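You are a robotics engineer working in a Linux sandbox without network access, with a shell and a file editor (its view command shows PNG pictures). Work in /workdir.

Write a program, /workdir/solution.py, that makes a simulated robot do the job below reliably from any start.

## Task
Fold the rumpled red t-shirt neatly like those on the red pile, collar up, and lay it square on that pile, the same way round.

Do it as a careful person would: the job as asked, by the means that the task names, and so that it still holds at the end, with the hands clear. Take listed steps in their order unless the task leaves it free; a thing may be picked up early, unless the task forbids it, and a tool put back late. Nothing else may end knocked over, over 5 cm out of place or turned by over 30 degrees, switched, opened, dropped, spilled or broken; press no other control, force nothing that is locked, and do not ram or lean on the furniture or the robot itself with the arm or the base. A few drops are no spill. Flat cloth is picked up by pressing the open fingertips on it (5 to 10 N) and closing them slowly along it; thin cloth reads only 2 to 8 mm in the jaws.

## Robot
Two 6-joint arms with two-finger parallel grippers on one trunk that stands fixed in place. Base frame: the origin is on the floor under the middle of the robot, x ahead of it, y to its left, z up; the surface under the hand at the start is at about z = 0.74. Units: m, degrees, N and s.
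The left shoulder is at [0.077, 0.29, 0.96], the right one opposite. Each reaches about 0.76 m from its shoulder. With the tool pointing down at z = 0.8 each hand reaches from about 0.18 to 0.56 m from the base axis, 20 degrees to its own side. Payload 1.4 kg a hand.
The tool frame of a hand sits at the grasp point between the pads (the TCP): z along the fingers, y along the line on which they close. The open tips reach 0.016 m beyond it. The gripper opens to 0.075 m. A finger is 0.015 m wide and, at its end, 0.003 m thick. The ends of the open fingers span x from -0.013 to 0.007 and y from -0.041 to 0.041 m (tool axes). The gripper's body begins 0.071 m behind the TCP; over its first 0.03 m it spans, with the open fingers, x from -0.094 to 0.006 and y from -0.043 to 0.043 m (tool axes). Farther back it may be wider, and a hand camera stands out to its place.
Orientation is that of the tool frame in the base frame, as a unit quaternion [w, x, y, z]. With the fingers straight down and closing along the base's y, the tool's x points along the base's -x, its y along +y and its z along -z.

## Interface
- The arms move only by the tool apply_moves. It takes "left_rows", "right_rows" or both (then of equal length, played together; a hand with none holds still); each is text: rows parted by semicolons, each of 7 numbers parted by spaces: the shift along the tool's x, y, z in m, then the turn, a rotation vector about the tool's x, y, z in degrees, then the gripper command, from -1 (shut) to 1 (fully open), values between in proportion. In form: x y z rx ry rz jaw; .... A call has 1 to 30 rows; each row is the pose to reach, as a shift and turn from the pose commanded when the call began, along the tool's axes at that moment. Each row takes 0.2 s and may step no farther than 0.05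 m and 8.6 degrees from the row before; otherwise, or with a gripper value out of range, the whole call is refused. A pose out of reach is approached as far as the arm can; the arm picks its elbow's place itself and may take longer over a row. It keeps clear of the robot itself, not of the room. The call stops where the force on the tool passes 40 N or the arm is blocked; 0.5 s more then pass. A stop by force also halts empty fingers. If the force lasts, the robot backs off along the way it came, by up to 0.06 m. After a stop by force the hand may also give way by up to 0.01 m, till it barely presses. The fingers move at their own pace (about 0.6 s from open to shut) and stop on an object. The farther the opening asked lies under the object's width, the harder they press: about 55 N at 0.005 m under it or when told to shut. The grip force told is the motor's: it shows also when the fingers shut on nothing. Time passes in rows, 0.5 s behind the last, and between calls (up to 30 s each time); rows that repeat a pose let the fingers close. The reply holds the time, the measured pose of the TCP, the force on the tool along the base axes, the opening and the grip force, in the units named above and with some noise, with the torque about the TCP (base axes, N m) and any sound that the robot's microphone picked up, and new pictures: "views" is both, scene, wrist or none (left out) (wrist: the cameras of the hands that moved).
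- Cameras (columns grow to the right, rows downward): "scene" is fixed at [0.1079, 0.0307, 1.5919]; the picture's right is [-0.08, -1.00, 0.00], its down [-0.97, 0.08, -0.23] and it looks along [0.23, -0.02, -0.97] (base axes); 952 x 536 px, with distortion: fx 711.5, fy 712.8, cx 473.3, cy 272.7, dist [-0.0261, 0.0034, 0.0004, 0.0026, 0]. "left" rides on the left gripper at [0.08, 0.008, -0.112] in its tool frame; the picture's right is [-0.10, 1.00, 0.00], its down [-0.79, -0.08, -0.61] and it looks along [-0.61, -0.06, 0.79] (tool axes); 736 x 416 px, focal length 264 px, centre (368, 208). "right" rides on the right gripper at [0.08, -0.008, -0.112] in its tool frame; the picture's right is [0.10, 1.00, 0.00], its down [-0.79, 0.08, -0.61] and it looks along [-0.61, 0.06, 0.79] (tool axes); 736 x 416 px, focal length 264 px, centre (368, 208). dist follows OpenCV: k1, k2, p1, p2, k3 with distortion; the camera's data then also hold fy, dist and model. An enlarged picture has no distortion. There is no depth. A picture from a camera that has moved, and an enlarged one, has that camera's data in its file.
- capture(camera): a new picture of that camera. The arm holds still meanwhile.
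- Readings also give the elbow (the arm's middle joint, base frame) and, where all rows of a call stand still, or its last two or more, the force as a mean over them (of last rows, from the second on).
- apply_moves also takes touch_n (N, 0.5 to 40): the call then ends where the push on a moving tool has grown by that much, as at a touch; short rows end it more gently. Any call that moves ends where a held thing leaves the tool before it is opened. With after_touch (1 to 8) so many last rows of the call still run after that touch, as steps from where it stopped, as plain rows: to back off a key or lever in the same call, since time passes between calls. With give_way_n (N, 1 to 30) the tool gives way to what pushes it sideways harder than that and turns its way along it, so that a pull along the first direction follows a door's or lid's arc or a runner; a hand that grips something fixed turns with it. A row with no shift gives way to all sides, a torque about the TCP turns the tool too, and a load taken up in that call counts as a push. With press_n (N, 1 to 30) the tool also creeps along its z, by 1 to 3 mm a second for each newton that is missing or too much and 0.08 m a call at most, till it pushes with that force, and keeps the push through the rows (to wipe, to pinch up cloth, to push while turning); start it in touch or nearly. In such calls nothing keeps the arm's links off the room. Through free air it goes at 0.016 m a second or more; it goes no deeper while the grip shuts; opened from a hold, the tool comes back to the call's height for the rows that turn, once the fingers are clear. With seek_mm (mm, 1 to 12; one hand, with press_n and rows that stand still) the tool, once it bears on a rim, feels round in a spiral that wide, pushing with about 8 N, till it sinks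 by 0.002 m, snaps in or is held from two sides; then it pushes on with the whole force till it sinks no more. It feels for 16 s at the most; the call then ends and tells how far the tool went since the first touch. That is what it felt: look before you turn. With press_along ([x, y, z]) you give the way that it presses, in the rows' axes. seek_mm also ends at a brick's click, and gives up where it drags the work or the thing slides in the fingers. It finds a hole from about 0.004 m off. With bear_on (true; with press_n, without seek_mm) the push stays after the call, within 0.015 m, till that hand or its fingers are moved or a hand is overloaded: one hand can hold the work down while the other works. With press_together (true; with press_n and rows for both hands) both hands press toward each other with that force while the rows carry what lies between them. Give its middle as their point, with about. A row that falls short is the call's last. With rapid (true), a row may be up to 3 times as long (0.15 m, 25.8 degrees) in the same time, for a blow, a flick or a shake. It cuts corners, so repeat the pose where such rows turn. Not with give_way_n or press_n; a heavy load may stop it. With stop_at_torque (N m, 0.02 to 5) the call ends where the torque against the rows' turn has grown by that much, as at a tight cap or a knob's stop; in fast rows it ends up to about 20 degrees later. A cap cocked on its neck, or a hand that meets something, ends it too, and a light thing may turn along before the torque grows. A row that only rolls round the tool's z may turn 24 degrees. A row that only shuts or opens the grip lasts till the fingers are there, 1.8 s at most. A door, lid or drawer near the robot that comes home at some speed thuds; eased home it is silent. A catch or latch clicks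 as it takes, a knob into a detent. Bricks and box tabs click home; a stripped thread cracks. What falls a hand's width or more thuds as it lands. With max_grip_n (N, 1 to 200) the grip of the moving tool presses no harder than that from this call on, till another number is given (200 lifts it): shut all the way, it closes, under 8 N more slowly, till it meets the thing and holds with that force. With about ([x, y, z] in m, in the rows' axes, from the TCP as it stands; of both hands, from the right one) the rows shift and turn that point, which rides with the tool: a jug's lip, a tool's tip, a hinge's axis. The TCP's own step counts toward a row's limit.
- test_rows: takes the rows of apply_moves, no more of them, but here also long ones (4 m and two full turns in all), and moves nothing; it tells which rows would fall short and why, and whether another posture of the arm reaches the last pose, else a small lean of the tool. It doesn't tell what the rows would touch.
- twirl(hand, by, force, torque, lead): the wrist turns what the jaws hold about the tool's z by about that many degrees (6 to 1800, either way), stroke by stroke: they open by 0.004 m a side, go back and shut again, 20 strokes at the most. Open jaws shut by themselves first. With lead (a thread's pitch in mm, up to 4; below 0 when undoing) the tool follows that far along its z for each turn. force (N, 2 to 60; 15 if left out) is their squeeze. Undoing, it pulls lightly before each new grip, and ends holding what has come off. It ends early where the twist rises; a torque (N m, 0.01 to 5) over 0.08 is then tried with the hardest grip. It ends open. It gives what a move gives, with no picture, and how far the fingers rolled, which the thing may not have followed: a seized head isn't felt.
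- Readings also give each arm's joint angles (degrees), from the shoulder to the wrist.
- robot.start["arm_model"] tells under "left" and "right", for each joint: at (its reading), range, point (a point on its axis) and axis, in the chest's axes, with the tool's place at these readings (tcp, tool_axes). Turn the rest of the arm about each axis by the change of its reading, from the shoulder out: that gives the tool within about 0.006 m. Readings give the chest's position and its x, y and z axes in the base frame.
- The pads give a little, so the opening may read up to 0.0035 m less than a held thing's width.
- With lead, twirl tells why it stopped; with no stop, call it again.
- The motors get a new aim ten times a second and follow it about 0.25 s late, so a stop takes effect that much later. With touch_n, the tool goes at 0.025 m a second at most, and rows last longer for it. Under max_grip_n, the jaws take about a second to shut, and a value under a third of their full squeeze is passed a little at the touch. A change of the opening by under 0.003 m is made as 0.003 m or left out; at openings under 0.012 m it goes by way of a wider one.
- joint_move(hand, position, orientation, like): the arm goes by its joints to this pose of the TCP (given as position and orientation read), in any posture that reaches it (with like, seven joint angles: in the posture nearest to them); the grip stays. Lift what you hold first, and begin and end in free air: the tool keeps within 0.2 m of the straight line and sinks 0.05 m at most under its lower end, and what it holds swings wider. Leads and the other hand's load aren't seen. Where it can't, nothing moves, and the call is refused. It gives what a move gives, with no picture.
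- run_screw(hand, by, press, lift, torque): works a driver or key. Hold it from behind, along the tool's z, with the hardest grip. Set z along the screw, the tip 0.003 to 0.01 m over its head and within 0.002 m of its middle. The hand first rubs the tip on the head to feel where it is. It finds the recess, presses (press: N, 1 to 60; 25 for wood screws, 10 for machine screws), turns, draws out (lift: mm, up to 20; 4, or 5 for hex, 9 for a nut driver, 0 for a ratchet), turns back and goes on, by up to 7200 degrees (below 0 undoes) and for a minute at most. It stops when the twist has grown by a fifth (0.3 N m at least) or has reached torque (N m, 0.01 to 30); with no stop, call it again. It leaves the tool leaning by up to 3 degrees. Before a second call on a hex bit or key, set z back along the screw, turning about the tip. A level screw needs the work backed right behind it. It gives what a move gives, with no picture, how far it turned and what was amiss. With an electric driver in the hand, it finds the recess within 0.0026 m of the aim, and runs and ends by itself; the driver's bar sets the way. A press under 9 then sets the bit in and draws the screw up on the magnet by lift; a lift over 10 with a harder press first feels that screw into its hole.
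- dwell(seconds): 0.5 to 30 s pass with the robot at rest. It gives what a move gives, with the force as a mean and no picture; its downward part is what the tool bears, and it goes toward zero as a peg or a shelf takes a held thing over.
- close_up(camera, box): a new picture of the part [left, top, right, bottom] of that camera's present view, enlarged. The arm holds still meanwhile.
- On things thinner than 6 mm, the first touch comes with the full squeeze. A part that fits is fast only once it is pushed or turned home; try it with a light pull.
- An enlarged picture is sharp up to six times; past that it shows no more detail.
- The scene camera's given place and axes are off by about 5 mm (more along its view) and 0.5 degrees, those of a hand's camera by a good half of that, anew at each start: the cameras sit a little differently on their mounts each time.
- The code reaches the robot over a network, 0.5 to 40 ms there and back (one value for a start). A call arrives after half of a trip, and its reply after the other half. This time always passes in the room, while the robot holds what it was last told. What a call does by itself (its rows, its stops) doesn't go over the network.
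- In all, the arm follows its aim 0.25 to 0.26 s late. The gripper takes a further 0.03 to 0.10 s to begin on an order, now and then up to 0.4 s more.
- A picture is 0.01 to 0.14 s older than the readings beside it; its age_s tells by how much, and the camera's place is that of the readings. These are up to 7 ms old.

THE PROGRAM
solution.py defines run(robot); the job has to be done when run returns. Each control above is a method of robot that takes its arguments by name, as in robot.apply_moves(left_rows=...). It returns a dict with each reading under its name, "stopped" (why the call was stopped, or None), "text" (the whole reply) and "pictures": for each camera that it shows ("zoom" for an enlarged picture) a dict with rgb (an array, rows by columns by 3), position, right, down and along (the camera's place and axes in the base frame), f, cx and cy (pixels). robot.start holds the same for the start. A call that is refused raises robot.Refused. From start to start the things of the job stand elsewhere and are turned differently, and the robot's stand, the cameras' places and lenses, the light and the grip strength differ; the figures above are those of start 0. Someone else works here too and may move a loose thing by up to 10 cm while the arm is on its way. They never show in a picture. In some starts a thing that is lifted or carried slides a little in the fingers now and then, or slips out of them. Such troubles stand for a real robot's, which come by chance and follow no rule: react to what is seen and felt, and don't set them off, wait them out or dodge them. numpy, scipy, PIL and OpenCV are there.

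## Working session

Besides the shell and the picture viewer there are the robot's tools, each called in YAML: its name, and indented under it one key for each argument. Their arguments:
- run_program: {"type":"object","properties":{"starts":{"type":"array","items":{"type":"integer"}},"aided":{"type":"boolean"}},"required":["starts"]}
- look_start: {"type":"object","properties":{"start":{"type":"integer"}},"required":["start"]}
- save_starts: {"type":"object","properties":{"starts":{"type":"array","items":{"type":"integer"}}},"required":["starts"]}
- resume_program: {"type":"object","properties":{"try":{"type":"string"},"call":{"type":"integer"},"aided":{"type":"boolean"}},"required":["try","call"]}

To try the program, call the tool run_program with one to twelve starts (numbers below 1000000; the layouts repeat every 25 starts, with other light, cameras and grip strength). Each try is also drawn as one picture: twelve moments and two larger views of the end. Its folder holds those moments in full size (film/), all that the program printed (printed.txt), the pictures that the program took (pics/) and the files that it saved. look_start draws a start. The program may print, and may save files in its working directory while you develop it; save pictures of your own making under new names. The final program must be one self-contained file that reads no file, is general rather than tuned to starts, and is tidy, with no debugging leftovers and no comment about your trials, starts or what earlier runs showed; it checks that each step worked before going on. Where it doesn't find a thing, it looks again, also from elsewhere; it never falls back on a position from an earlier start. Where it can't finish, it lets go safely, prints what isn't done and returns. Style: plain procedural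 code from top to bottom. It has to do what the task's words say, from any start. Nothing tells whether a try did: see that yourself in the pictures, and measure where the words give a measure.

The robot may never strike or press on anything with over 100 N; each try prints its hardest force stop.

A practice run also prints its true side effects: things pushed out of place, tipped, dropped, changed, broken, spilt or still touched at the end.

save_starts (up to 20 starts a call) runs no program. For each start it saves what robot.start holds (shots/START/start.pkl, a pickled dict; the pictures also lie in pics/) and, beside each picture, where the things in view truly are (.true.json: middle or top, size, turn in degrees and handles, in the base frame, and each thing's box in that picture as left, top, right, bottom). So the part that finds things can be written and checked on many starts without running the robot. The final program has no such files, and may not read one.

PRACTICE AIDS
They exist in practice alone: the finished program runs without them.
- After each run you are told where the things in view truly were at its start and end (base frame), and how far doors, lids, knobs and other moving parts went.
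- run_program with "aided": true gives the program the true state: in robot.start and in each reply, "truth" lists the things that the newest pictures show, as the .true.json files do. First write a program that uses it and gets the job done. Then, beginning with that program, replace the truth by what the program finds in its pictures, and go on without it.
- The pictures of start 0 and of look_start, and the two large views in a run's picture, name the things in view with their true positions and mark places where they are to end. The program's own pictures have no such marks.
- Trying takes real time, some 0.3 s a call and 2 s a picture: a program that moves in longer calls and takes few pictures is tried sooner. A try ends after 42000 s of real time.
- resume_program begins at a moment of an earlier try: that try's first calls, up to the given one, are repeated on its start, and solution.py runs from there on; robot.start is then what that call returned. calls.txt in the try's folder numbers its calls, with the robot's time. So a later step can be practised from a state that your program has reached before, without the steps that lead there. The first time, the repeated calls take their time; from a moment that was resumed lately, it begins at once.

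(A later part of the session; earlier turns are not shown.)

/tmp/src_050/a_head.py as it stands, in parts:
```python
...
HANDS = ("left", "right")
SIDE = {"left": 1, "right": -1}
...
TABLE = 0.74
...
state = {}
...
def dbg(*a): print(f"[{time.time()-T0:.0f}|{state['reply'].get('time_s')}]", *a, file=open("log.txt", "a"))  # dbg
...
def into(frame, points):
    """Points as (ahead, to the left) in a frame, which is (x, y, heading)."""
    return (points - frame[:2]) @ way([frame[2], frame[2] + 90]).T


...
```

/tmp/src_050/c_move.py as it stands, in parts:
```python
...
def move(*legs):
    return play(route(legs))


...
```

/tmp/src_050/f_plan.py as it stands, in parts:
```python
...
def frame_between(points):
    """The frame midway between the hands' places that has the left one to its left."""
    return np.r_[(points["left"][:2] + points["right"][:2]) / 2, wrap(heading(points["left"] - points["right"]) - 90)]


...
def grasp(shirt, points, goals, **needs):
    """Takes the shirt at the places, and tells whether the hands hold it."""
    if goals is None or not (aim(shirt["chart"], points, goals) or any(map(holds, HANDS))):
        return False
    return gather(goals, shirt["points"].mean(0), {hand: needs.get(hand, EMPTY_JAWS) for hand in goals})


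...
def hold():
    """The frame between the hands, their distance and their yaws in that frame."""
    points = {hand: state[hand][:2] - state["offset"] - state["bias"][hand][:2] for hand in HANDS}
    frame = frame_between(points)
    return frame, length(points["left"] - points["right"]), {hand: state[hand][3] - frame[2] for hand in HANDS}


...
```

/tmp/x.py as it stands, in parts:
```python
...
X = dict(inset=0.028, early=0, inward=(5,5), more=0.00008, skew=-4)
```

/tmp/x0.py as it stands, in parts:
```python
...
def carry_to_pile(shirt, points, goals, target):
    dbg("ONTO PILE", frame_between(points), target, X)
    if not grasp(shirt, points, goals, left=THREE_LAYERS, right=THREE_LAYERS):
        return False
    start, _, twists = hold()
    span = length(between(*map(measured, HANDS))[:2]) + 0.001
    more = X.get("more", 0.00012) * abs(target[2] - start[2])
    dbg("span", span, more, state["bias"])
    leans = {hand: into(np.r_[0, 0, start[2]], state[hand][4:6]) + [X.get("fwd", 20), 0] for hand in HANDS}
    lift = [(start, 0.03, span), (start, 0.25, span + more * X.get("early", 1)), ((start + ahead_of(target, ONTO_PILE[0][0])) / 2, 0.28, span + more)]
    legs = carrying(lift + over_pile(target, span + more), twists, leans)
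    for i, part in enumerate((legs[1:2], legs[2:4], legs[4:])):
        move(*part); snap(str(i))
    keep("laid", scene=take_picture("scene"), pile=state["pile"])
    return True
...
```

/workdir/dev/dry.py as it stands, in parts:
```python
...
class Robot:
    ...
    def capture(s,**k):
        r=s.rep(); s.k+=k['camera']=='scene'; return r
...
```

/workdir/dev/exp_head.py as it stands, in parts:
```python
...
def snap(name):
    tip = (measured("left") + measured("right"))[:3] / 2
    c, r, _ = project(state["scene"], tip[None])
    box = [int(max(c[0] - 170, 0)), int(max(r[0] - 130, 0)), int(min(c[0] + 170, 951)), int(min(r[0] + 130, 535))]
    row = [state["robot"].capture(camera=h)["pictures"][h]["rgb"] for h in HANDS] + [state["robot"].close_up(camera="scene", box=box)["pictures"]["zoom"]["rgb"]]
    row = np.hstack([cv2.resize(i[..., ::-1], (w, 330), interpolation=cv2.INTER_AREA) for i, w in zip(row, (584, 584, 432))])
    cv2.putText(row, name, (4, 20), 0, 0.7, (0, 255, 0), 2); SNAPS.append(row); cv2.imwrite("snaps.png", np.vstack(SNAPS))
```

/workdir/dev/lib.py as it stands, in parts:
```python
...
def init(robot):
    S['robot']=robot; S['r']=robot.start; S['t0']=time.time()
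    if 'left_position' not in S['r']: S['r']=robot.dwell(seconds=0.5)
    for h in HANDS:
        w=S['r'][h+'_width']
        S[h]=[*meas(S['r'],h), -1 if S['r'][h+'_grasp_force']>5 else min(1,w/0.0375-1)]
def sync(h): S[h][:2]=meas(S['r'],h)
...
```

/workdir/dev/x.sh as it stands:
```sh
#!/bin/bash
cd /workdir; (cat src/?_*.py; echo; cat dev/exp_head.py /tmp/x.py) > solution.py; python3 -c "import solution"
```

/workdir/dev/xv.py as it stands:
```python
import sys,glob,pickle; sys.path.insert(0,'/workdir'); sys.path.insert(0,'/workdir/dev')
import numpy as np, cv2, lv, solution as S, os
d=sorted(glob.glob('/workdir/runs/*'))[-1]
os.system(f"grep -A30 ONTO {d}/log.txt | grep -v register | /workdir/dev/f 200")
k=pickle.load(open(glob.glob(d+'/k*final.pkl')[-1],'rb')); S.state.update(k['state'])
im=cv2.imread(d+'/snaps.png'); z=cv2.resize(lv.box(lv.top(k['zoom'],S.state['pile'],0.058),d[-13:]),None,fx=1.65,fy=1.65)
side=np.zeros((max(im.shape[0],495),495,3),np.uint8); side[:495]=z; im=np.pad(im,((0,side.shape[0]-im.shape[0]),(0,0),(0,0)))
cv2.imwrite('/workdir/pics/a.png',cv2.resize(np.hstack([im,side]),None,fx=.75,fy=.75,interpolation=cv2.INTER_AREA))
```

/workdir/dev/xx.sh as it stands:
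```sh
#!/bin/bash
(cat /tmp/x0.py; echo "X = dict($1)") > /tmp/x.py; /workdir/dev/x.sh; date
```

View /workdir/pics/a.png

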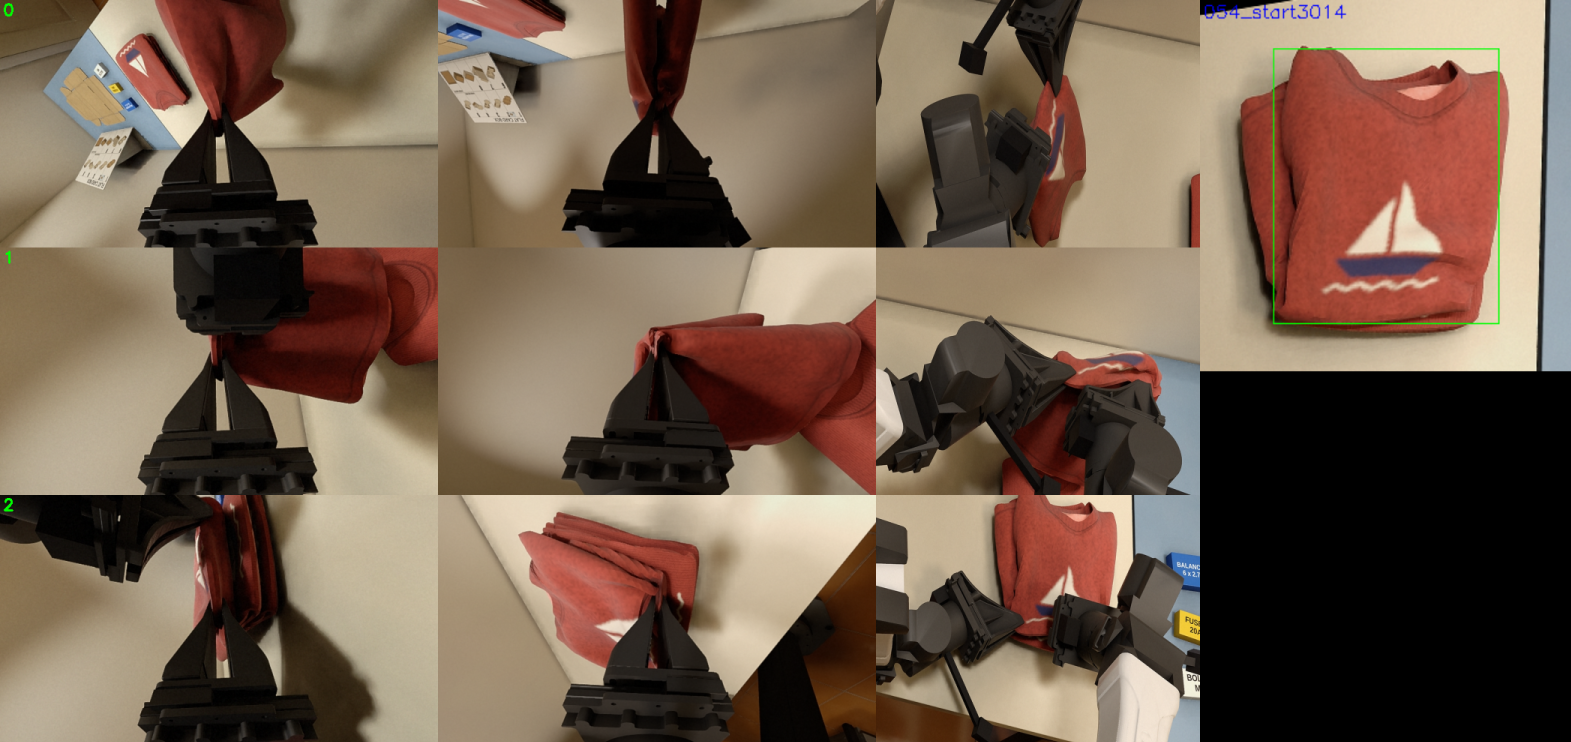

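```bash
cd /workdir; python3 - <<'EOF'
s=open('/tmp/x0.py').read()
s=s.replace('''    lift = [''','''    for h in HANDS:
        if h in X: leans[h] = np.array([X[h][0], -SIDE[h] * X[h][1]], float)
    lift = [''')
open('/tmp/x0.py','w').write(s)
EOF
dev/xx.sh "inset=0.04, early=0, inward=(30,10), more=0.00008, left=(0,60), right=(0,30)"
```

```text
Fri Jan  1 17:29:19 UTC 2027
```

resume_program:
  try: "050_start3014"
  call: 80

```text
start 3014: the program ran to its end; ended at 170 s after 29 calls; force stops 0; side effects: none; picture: runs/055_start3014/film.png
truly, at the start (base frame, m): red t-shirt middle [0.464, 0.276, 0.762], its own corners (two of the hem, then the upper outer ends) [[0.437, 0.227, 0.743], [0.463, 0.283, 0.742], [0.527, 0.246, 0.741], [0.359, 0.342, 0.741]], the middle of its top edge [0.479, 0.332, 0.742], 22% lying open; folded red t-shirt middle [0.658, 0.026, 0.771], turned -44.0 degrees; folded red t-shirt middle [0.671, 0.028, 0.75], turned -46.0 degrees
truly, at the end (base frame, m): red t-shirt middle [0.65, 0.026, 0.8], its own corners (two of the hem, then the upper outer ends) [[0.675, 0.124, 0.788], [0.754, 0.044, 0.791], [0.664, 0.081, 0.811], [0.661, 0.065, 0.786]], the middle of its top edge [0.741, 0.077, 0.783], 27% lying open; folded red t-shirt middle [0.658, 0.026, 0.771], turned -44.0 degrees; folded red t-shirt middle [0.671, 0.028, 0.75], turned -46.0 degrees; bolt pack middle [0.762, -0.224, 0.748], turned -38.0 degrees; fuse pack middle [0.815, -0.171, 0.748], turned -50.0 degrees; balancer pack middle [0.871, -0.115, 0.749], turned -41.0 degrees; flat card box inner wall middle [0.896, -0.246, 0.741], turned to -0.0 degrees (shut 90.0, open 0.0); flat card box wall top middle [0.918, -0.267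, 0.741], turned to -0.0 degrees (shut 90.0, open 0.0)
truly, parts that move: flat card box inner wall turns from 90 (shut) to 0 (open) degrees: -0 at the start, -0 to -0 on the way, -0 at the end; flat card box wall top turns from 90 (shut) to 0 (open) degrees: -0 at the start, -0 to -0 on the way, -0 at the end; flat card box front wall turns from 90 (shut) to 0 (open) degrees: -0 at the start, -0 to -0 on the way, -0 at the end; flat card box left front ear turns from 90 (shut) to 0 (open) degrees: -0 at the start, -0 to -0 on the way, -0 at the end
```

```bash
cd /workdir; python3 dev/xv.py
```

```text
[5|145.2] ONTO PILE [.39 .259 -64.085] [.657 .031 45.571] {'inset': .04 'early': 0 'inward': (30 10) 'more': 8e-05 'left': (0 60) 'right': (0 30)}
[6|147.6] |l [.485 .316 .802] [26 . -.] e=[1 -2 2] F=[-.3 -.2 2.5] w=.075 |r [.287 .221 .802] [29 10 20] e=[. -. 2] F=[-.3 -1.4 2.7] w=.0747 
[7|147.6] !! arms .001
[8|149.3] |l [.426 .287 .79] [26 -22 -11] e=[. -1 .] F=[-9.0 -1.0 1.2] w=.075 |r [.349 .252 .792] [30 34 22] e=[-. -1 2] F=[1.6 2.3 1.8] w=.0747 
[17|150.7] |l [.423 .286 .75] [26 -23 -11] e=[-3 -1 8] F=[-3.1 .2 7.0] w=.0749 |r [.358 .265 .762] [29 37 24] e=[9 12 20] F=[-2.6 -6.2 12.3] w=.0747 
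[32|152.3] |l [.417 .285 .75] [26 -24 -12] e=[-7 -2 7] F=[9.1 1.4 1.8] w=.0074 |r [.36 .268 .763] [29 38 25] e=[13 16 20] F=[.3 4.0 9.0] w=.0062 
[42|153.0] |l [.424 .286 .765] [26 -23 -12] e=[-2 -2 -.] F=[-.9 .7 -1.6] w=.0072 |r [.353 .258 .767] [30 35 22] e=[5 5 2] F=[-1.3 -1.1 -1.0] w=.0061 
[42|153.0] span .08512141710784893 .00873471473278347 {'left': ([-.003 -.003 .008]) 'right': ([.003 .003 .014])}
[63|154.9] |l [.421 .286 .998] [25 10 -30] e=[-1 1 -1] F=[4.8 2.2 1.5] w=.007 |r [.352 .254 1.003] [30 50 30] e=[. -. -1] F=[4.8 11.4 2.7] w=.0061 
[112|159.1] |l [.676 .118 1.014] [80 70 -46] e=[3 4 -9] F=[-5.9 -.9 .2] w=.0069 |r [.74 .069 1.032] [129 68 54] e=[-5 13 3] F=[-13.0 -3.0 -.1] w=.0061 
[157|162.6] |l [.561 .001 .804] [89 70 -29] e=[1 2 2] F=[-1.5 .3 4.0] w=.0067 |r [.634 -.051 .811] [136 20 22] e=[1 9 3] F=[7.0 4.9 2.4] w=.0061 
[188|167.0] |l [.202 .561 .96] [89 . -.] e=[2 1 .] F=[-.6 -2.4 -1.4] w=.0338 |r [.14 -.58 .959] [-4 -. -.] e=[-. -. -1] F=[1.7 -2.8 .9] w=.0341 
[191|170.3] |r [.618 -.084 1.023] [-61 30 50] e=[-. 2 -1] F=[-7.0 .6 -.5] w=.0 
[191|170.3] JUDGE size [236.035 212.645] low [-117.607 -110.294] high [118.428 102.35] out 13 neck [87.96 -32.172] hull [-65.228 8.028] miss 31 [90 93.307]
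```

View /workdir/pics/a.png

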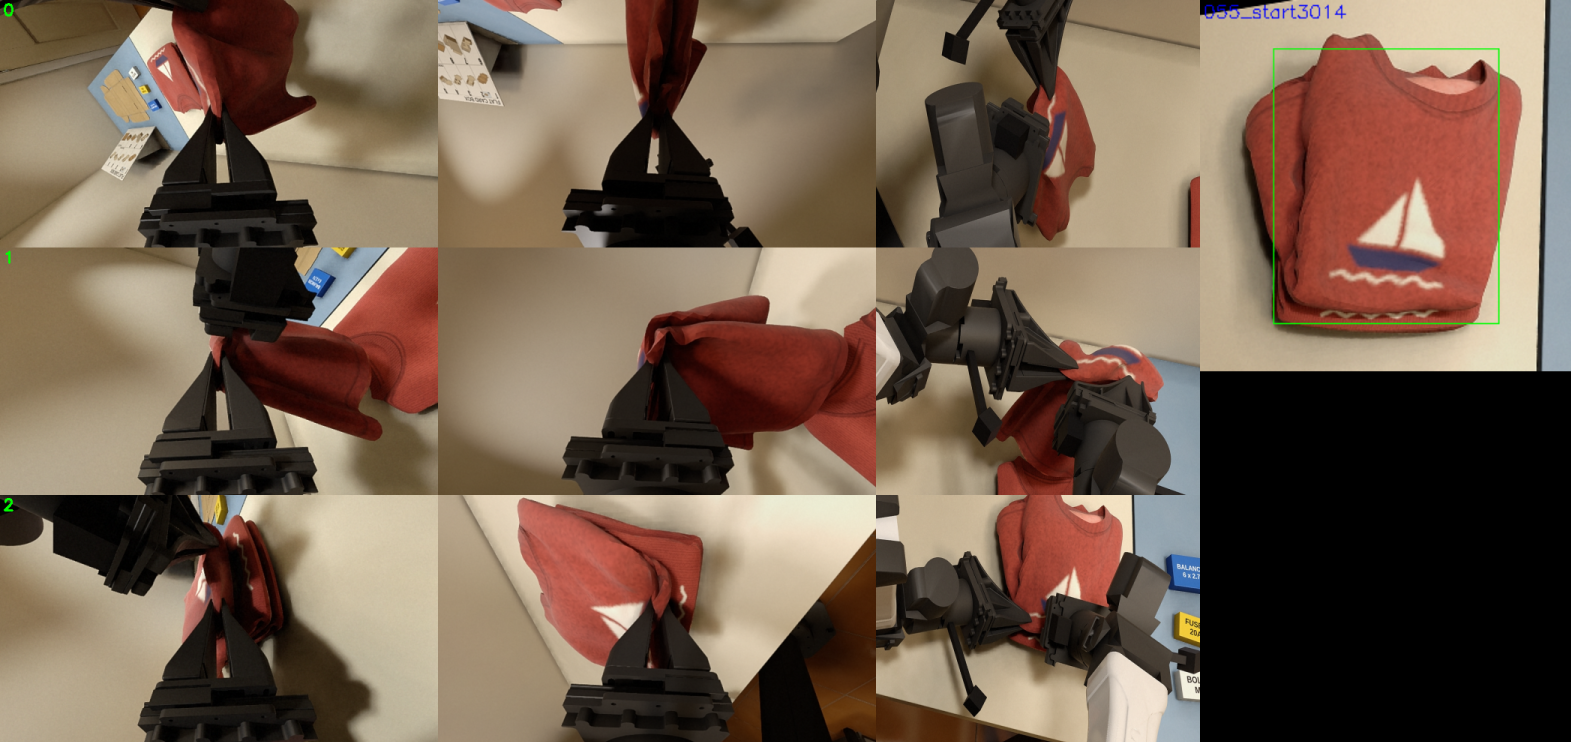

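```bash
cd /workdir; python3 - <<'EOF'
s=open('/tmp/x0.py').read()
s=s.replace('''    for i, part in enumerate((legs[1:2], legs[2:4], legs[4:])):
        move(*part); snap(str(i))
''','''    where("pinched", start)
    for i, part in enumerate((legs[1:2], legs[2:3], legs[3:4], legs[4:5], legs[5:6], legs[6:])):
        move(*part); where(str(i), hold()[0])
        if i in (0, 2, 5): snap(str(i))
''')
s=s.replace('''    if not grasp(''','''    where("before", frame_between(points))
    if not grasp(''')
s='''def where(name, frame):
    for cam in ("scene", "left", "right"):
        t = [t for t in state["robot"].capture(camera=cam).get("truth", []) if t["name"] == "red t-shirt"]
        if t: break
    else: return
    t = t[0]
    P = np.array(t["own_corners"] + [t[k] for k in t if k not in ("own_corners", "box", "size") and isinstance(t[k], list) and len(t[k]) == 3])
    if name == "before": dbg(t)
    dbg("WHERE", name, *[(np.r_[into(frame, p[:2]), p[2] - TABLE] * 1000).round().astype(int) for p in P])
'''+s
open('/tmp/x0.py','w').write(s)
EOF
sed -i 's/-A30/-A60/' dev/xv.py; dev/xx.sh "inset=0.035, early=0, inward=(30,10), more=0.00008, skew=-8"
```

```text
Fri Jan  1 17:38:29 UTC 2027
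```

resume_program:
  try: "050_start3014"
  call: 80
  aided: true

```text
start 3014: the program ran to its end; ended at 173 s after 40 calls; force stops 0; side effects: none; picture: runs/056_start3014/film.png
truly, at the start (base frame, m): red t-shirt middle [0.464, 0.276, 0.762], its own corners (two of the hem, then the upper outer ends) [[0.437, 0.227, 0.743], [0.463, 0.283, 0.742], [0.527, 0.246, 0.741], [0.359, 0.342, 0.741]], the middle of its top edge [0.479, 0.332, 0.742], 22% lying open; folded red t-shirt middle [0.658, 0.026, 0.771], turned -44.0 degrees; folded red t-shirt middle [0.671, 0.028, 0.75], turned -46.0 degrees
truly, at the end (base frame, m): red t-shirt middle [0.641, 0.037, 0.8], its own corners (two of the hem, then the upper outer ends) [[0.663, 0.138, 0.788], [0.748, 0.055, 0.795], [0.635, 0.098, 0.813], [0.664, 0.084, 0.796]], the middle of its top edge [0.709, 0.111, 0.783], 25% lying open; folded red t-shirt middle [0.657, 0.023, 0.771], turned -43.0 degrees; folded red t-shirt middle [0.67, 0.026, 0.75], turned -46.0 degrees; bolt pack middle [0.762, -0.224, 0.748], turned -38.0 degrees; fuse pack middle [0.815, -0.171, 0.748], turned -50.0 degrees; balancer pack middle [0.871, -0.115, 0.749], turned -41.0 degrees
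truly, parts that move: flat card box inner wall turns from 90 (shut) to 0 (open) degrees: -0 at the start, -0 to -0 on the way, -0 at the end; flat card box wall top turns from 90 (shut) to 0 (open) degrees: -0 at the start, -0 to -0 on the way, -0 at the end; flat card box front wall turns from 90 (shut) to 0 (open) degrees: -0 at the start, -0 to -0 on the way, -0 at the end; flat card box left front ear turns from 90 (shut) to 0 (open) degrees: -0 at the start, -0 to -0 on the way, -0 at the end
```

```bash
cd /workdir; python3 dev/xv.py
```

```text
[6|145.3] ONTO PILE [.39 .259 -72.085] [.657 .032 45.571] {'inset': .035 'early': 0 'inward': (30 10) 'more': 8e-05 'skew': -8}
[6|145.3] {'name': 'red t-shirt' 'centre': [.402 .244 .75] 'corners': [[.229 .405 .747] [.427 .041 .752] [.536 .081 .744] [.377 .482 .753]] 'top_z': .774 'own_corners': [[.321 .455 .742] [.275 .423 .7
[6|145.3] WHERE before [-208 -6 2] [-191 -59 2] [112 51 8] [99 36 7] [18 6 10] [212 47 6]
[8|147.9] |l [.493 .3 .801] [26 . -.] e=[3 -3 1] F=[-.6 -.2 2.8] w=.0749 |r [.279 .234 .801] [27 . 30] e=[-2 -2 1] F=[-4.6 -9.0 1.7] w=.075 
[9|147.9] !! arms .0
[10|149.5] |l [.434 .283 .789] [26 -17 -12] e=[. . .] F=[5.0 .3 -.1] w=.0749 |r [.333 .253 .792] [30 29 22] e=[. . .] F=[3.5 7.0 .6] w=.075 ['right hand out of reach approached as far as the arm can: 
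[26|150.8] |l [.428 .283 .75] [26 -23 -12] e=[-5 -1 8] F=[-6.7 .0 7.2] w=.0749 |r [.353 .272 .762] [29 37 24] e=[11 15 20] F=[-3.0 -7.7 13.8] w=.0749 
[56|152.5] |l [.424 .281 .751] [26 -24 -12] e=[-7 -2 8] F=[-7.9 -.7 4.4] w=.0058 |r [.355 .274 .763] [28 39 25] e=[15 18 20] F=[.7 5.8 8.4] w=.0066 
[68|153.2] |l [.43 .284 .765] [26 -23 -12] e=[-3 . -.] F=[2.1 .8 -1.6] w=.0058 |r [.348 .262 .767] [30 36 22] e=[5 5 2] F=[-2.6 -3.8 .2] w=.0066 
[68|153.2] span .09456002924424964 .009319681626729937 {'left': ([-.003 -.003 .008]) 'right': ([.003 .003 .014])}
[72|153.2] WHERE pinched [-181 20 2] [-172 -43 2] [87 46 7] [74 32 6] [10 10 12] [182 27 5]
[99|155.2] |l [.427 .285 .996] [29 10 -30] e=[-3 2 -2] F=[6.6 2.8 2.8] w=.0058 |r [.344 .256 .999] [30 50 30] e=[-2 -2 -5] F=[-.9 -6.1 -3.2] w=.0064 
[100|155.2] WHERE 0 [-39 98 83] [-21 13 62] [-6 78 150] [-36 45 108] [-7 26 172] [29 59 69]
[154|158.2] |l [.564 .245 1.029] [75 29 -31] e=[-6 -. 1] F=[-10.5 -4.7 -5.3] w=.0056 |r [.551 .155 1.04] [112 40 52] e=[-2 4 6] F=[-4.6 -1.4 -1.2] w=.0062 
[156|158.2] WHERE 1 [-14 90 109] [-3 -1 88] [2 74 183] [-29 44 145] [-2 27 206] [26 50 103]
[194|160.4] |l [.667 .124 1.016] [99 78 -9] e=[-2 6 -8] F=[3.0 -1.3 .7] w=.0054 |r [.74 .066 1.035] [131 67 55] e=[-10 14 6] F=[-16.5 -5.6 1.8] w=.0061 
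[195|160.4] WHERE 2 [22 84 94] [22 -31 81] [36 75 172] [-5 41 138] [27 28 199] [54 27 101]
[215|161.7] |l [.669 .121 .971] [102 79 -.] e=[-1 2 -5] F=[.4 -1.4 1.1] w=.0054 |r [.742 .064 .987] [139 57 64] e=[-9 11 5] F=[.1 3.0 2.4] w=.0061 
[216|161.7] WHERE 3 [23 84 50] [28 -24 43] [34 77 127] [-7 43 92] [26 27 153] [51 34 55]
[244|163.5] |l [.637 .088 .911] [98 79 -10] e=[-1 2 -6] F=[2.0 -.5 .2] w=.0054 |r [.711 .029 .922] [145 38 53] e=[-8 9 -.] F=[2.9 4.1 -.8] w=.0051 
[245|163.5] WHERE 4 [80 71 42] [73 -25 43] [54 79 76] [27 44 51] [36 29 102] [97 43 10]
[275|165.1] |l [.557 .008 .802] [90 80 -19] e=[. 5 -.] F=[1.8 -1.1 2.9] w=.0054 |r [.633 -.05 .816] [142 39 44] e=[-4 13 8] F=[-.4 3.8 2.0] w=.0051 
[276|165.1] WHERE 5 [176 80 52] [177 -36 55] [126 73 73] [138 42 56] [89 24 61] [189 31 43]
[313|169.8] |l [.195 .56 .961] [90 . -.] e=[-5 . 1] F=[-.2 .6 .1] w=.0344 |r [.14 -.578 .956] [-4 . .] e=[-. 2 -4] F=[1.5 -3.4 1.1] w=.0341 
[317|173.1] |r [.618 -.085 1.025] [-61 30 50] e=[. 2 2] F=[-7.2 .1 -1.9] w=.0 
[317|173.1] JUDGE size [230.133 197.344] low [-118.27 -88.421] high [111.863 108.923] out 2 neck [93.27 13.684] hull [-62.33 17.52] miss 23 [90 94.748]
```

View /workdir/pics/a.png

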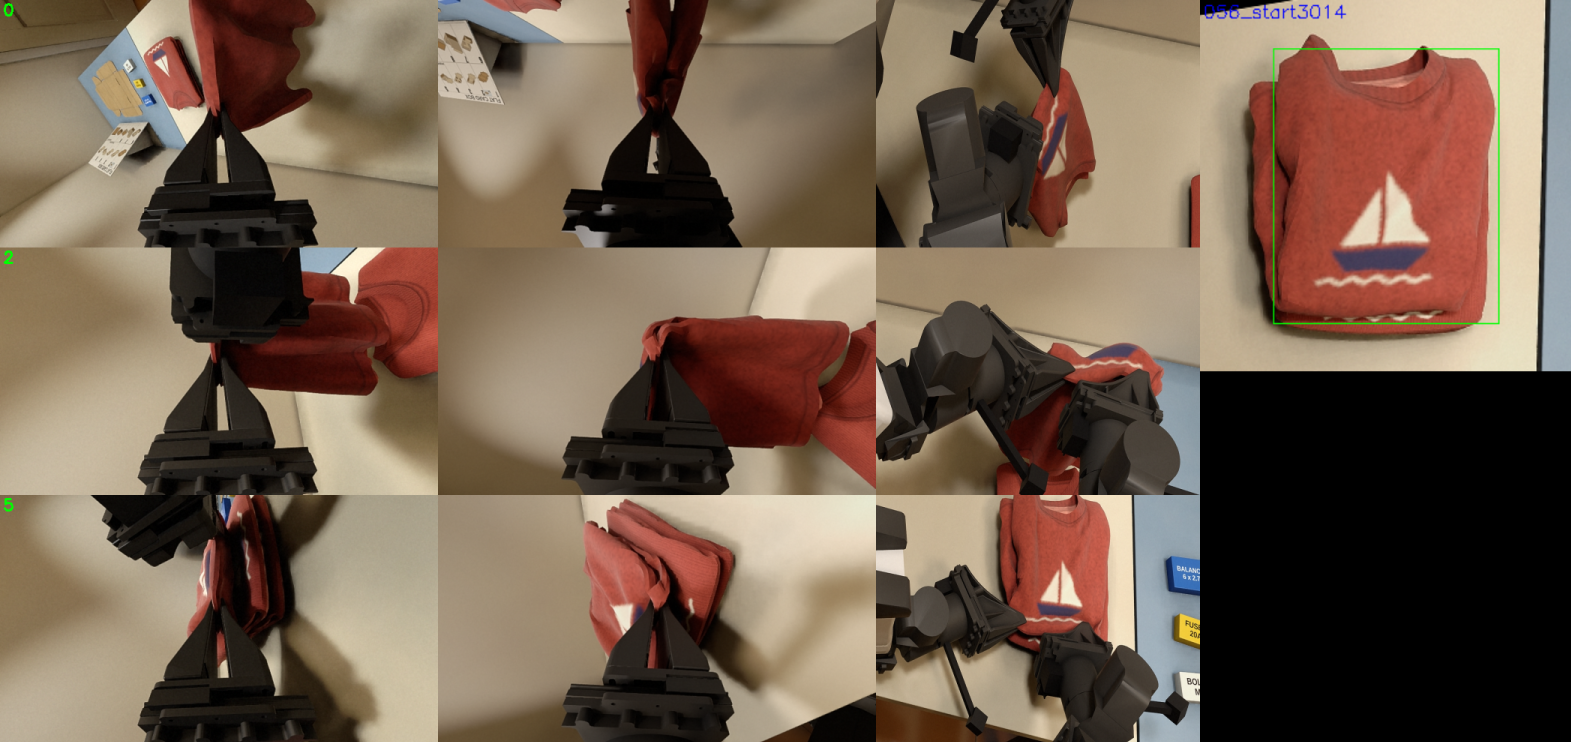

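```bash
cd /workdir; ls; ls dev src runs | head -150; wc -l src/*
```

```text
dev
pics
runs
shots
solution.py
src
start0
dev:
__pycache__
build.sh
cal.py
cv.py
dry.py
ed.py
edge.py
edge2.py
exp_head.py
f
fin.py
hv.py
jv.py
l.sh
land.py
last.py
last.sh
lib.py
lv.py
mis.py
mock.py
mocks.sh
motion.py
pick.py
pin.py
sheet.py
st.py
sv.py
tilt.py
tilt2.py
touch.py
u.py
x.sh
xv.py
xx.sh
z.py

runs:
004_start0
005_start0
006_start0
006_start100
006_start125
006_start25
006_start50
006_start75
007_start0
008_start0
008_start100
008_start125
008_start150
008_start175
008_start25
008_start50
008_start75
009_start0
009_start25
009_start50
009_start75
010_start0
010_start25
010_start50
010_start75
011_start0
011_start25
011_start50
011_start75
012_start50
013_start50
014_start50
015_start0
015_start25
015_start50
015_start75
016_start25
017_start50
018_start50
019_start50
020_start50
021_start50
022_start100
022_start125
022_start150
022_start175
023_start100
024_start100
025_start100
026_start100
027_start100
028_start100
029_start100
030_start100
031_start100
032_start100
033_start100
034_start100
035_start100
036_start100
037_start100
038_start100
039_start100
040_start201
040_start204
040_start205
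040_start211
040_start212
040_start215
041_start100
042_start100
043_start300
043_start302
043_start309
043_start401
043_start405
043_start411
043_start504
043_start512
043_start513
043_start608
043_start615
043_start621
044_start700
044_start808
044_start809
044_start813
044_start901
044_start905
045_start1000
045_start1001
045_start1005
045_start911
045_start913
045_start915
046_start1100
046_start1109
046_start1122
046_start1202
046_start1203
046_start1213
047_start1306
047_start1309
047_start1312
047_start1322
047_start1702
047_start1715
048_start1306
048_start1309
048_start1312
048_start1322
  121 src/a_head.py
  125 src/b_arm.py
  173 src/c_move.py
  175 src/d_see.py
  190 src/e_find.py
  231 src/f_plan.py
  412 src/g_steps.py
 1427 total
```

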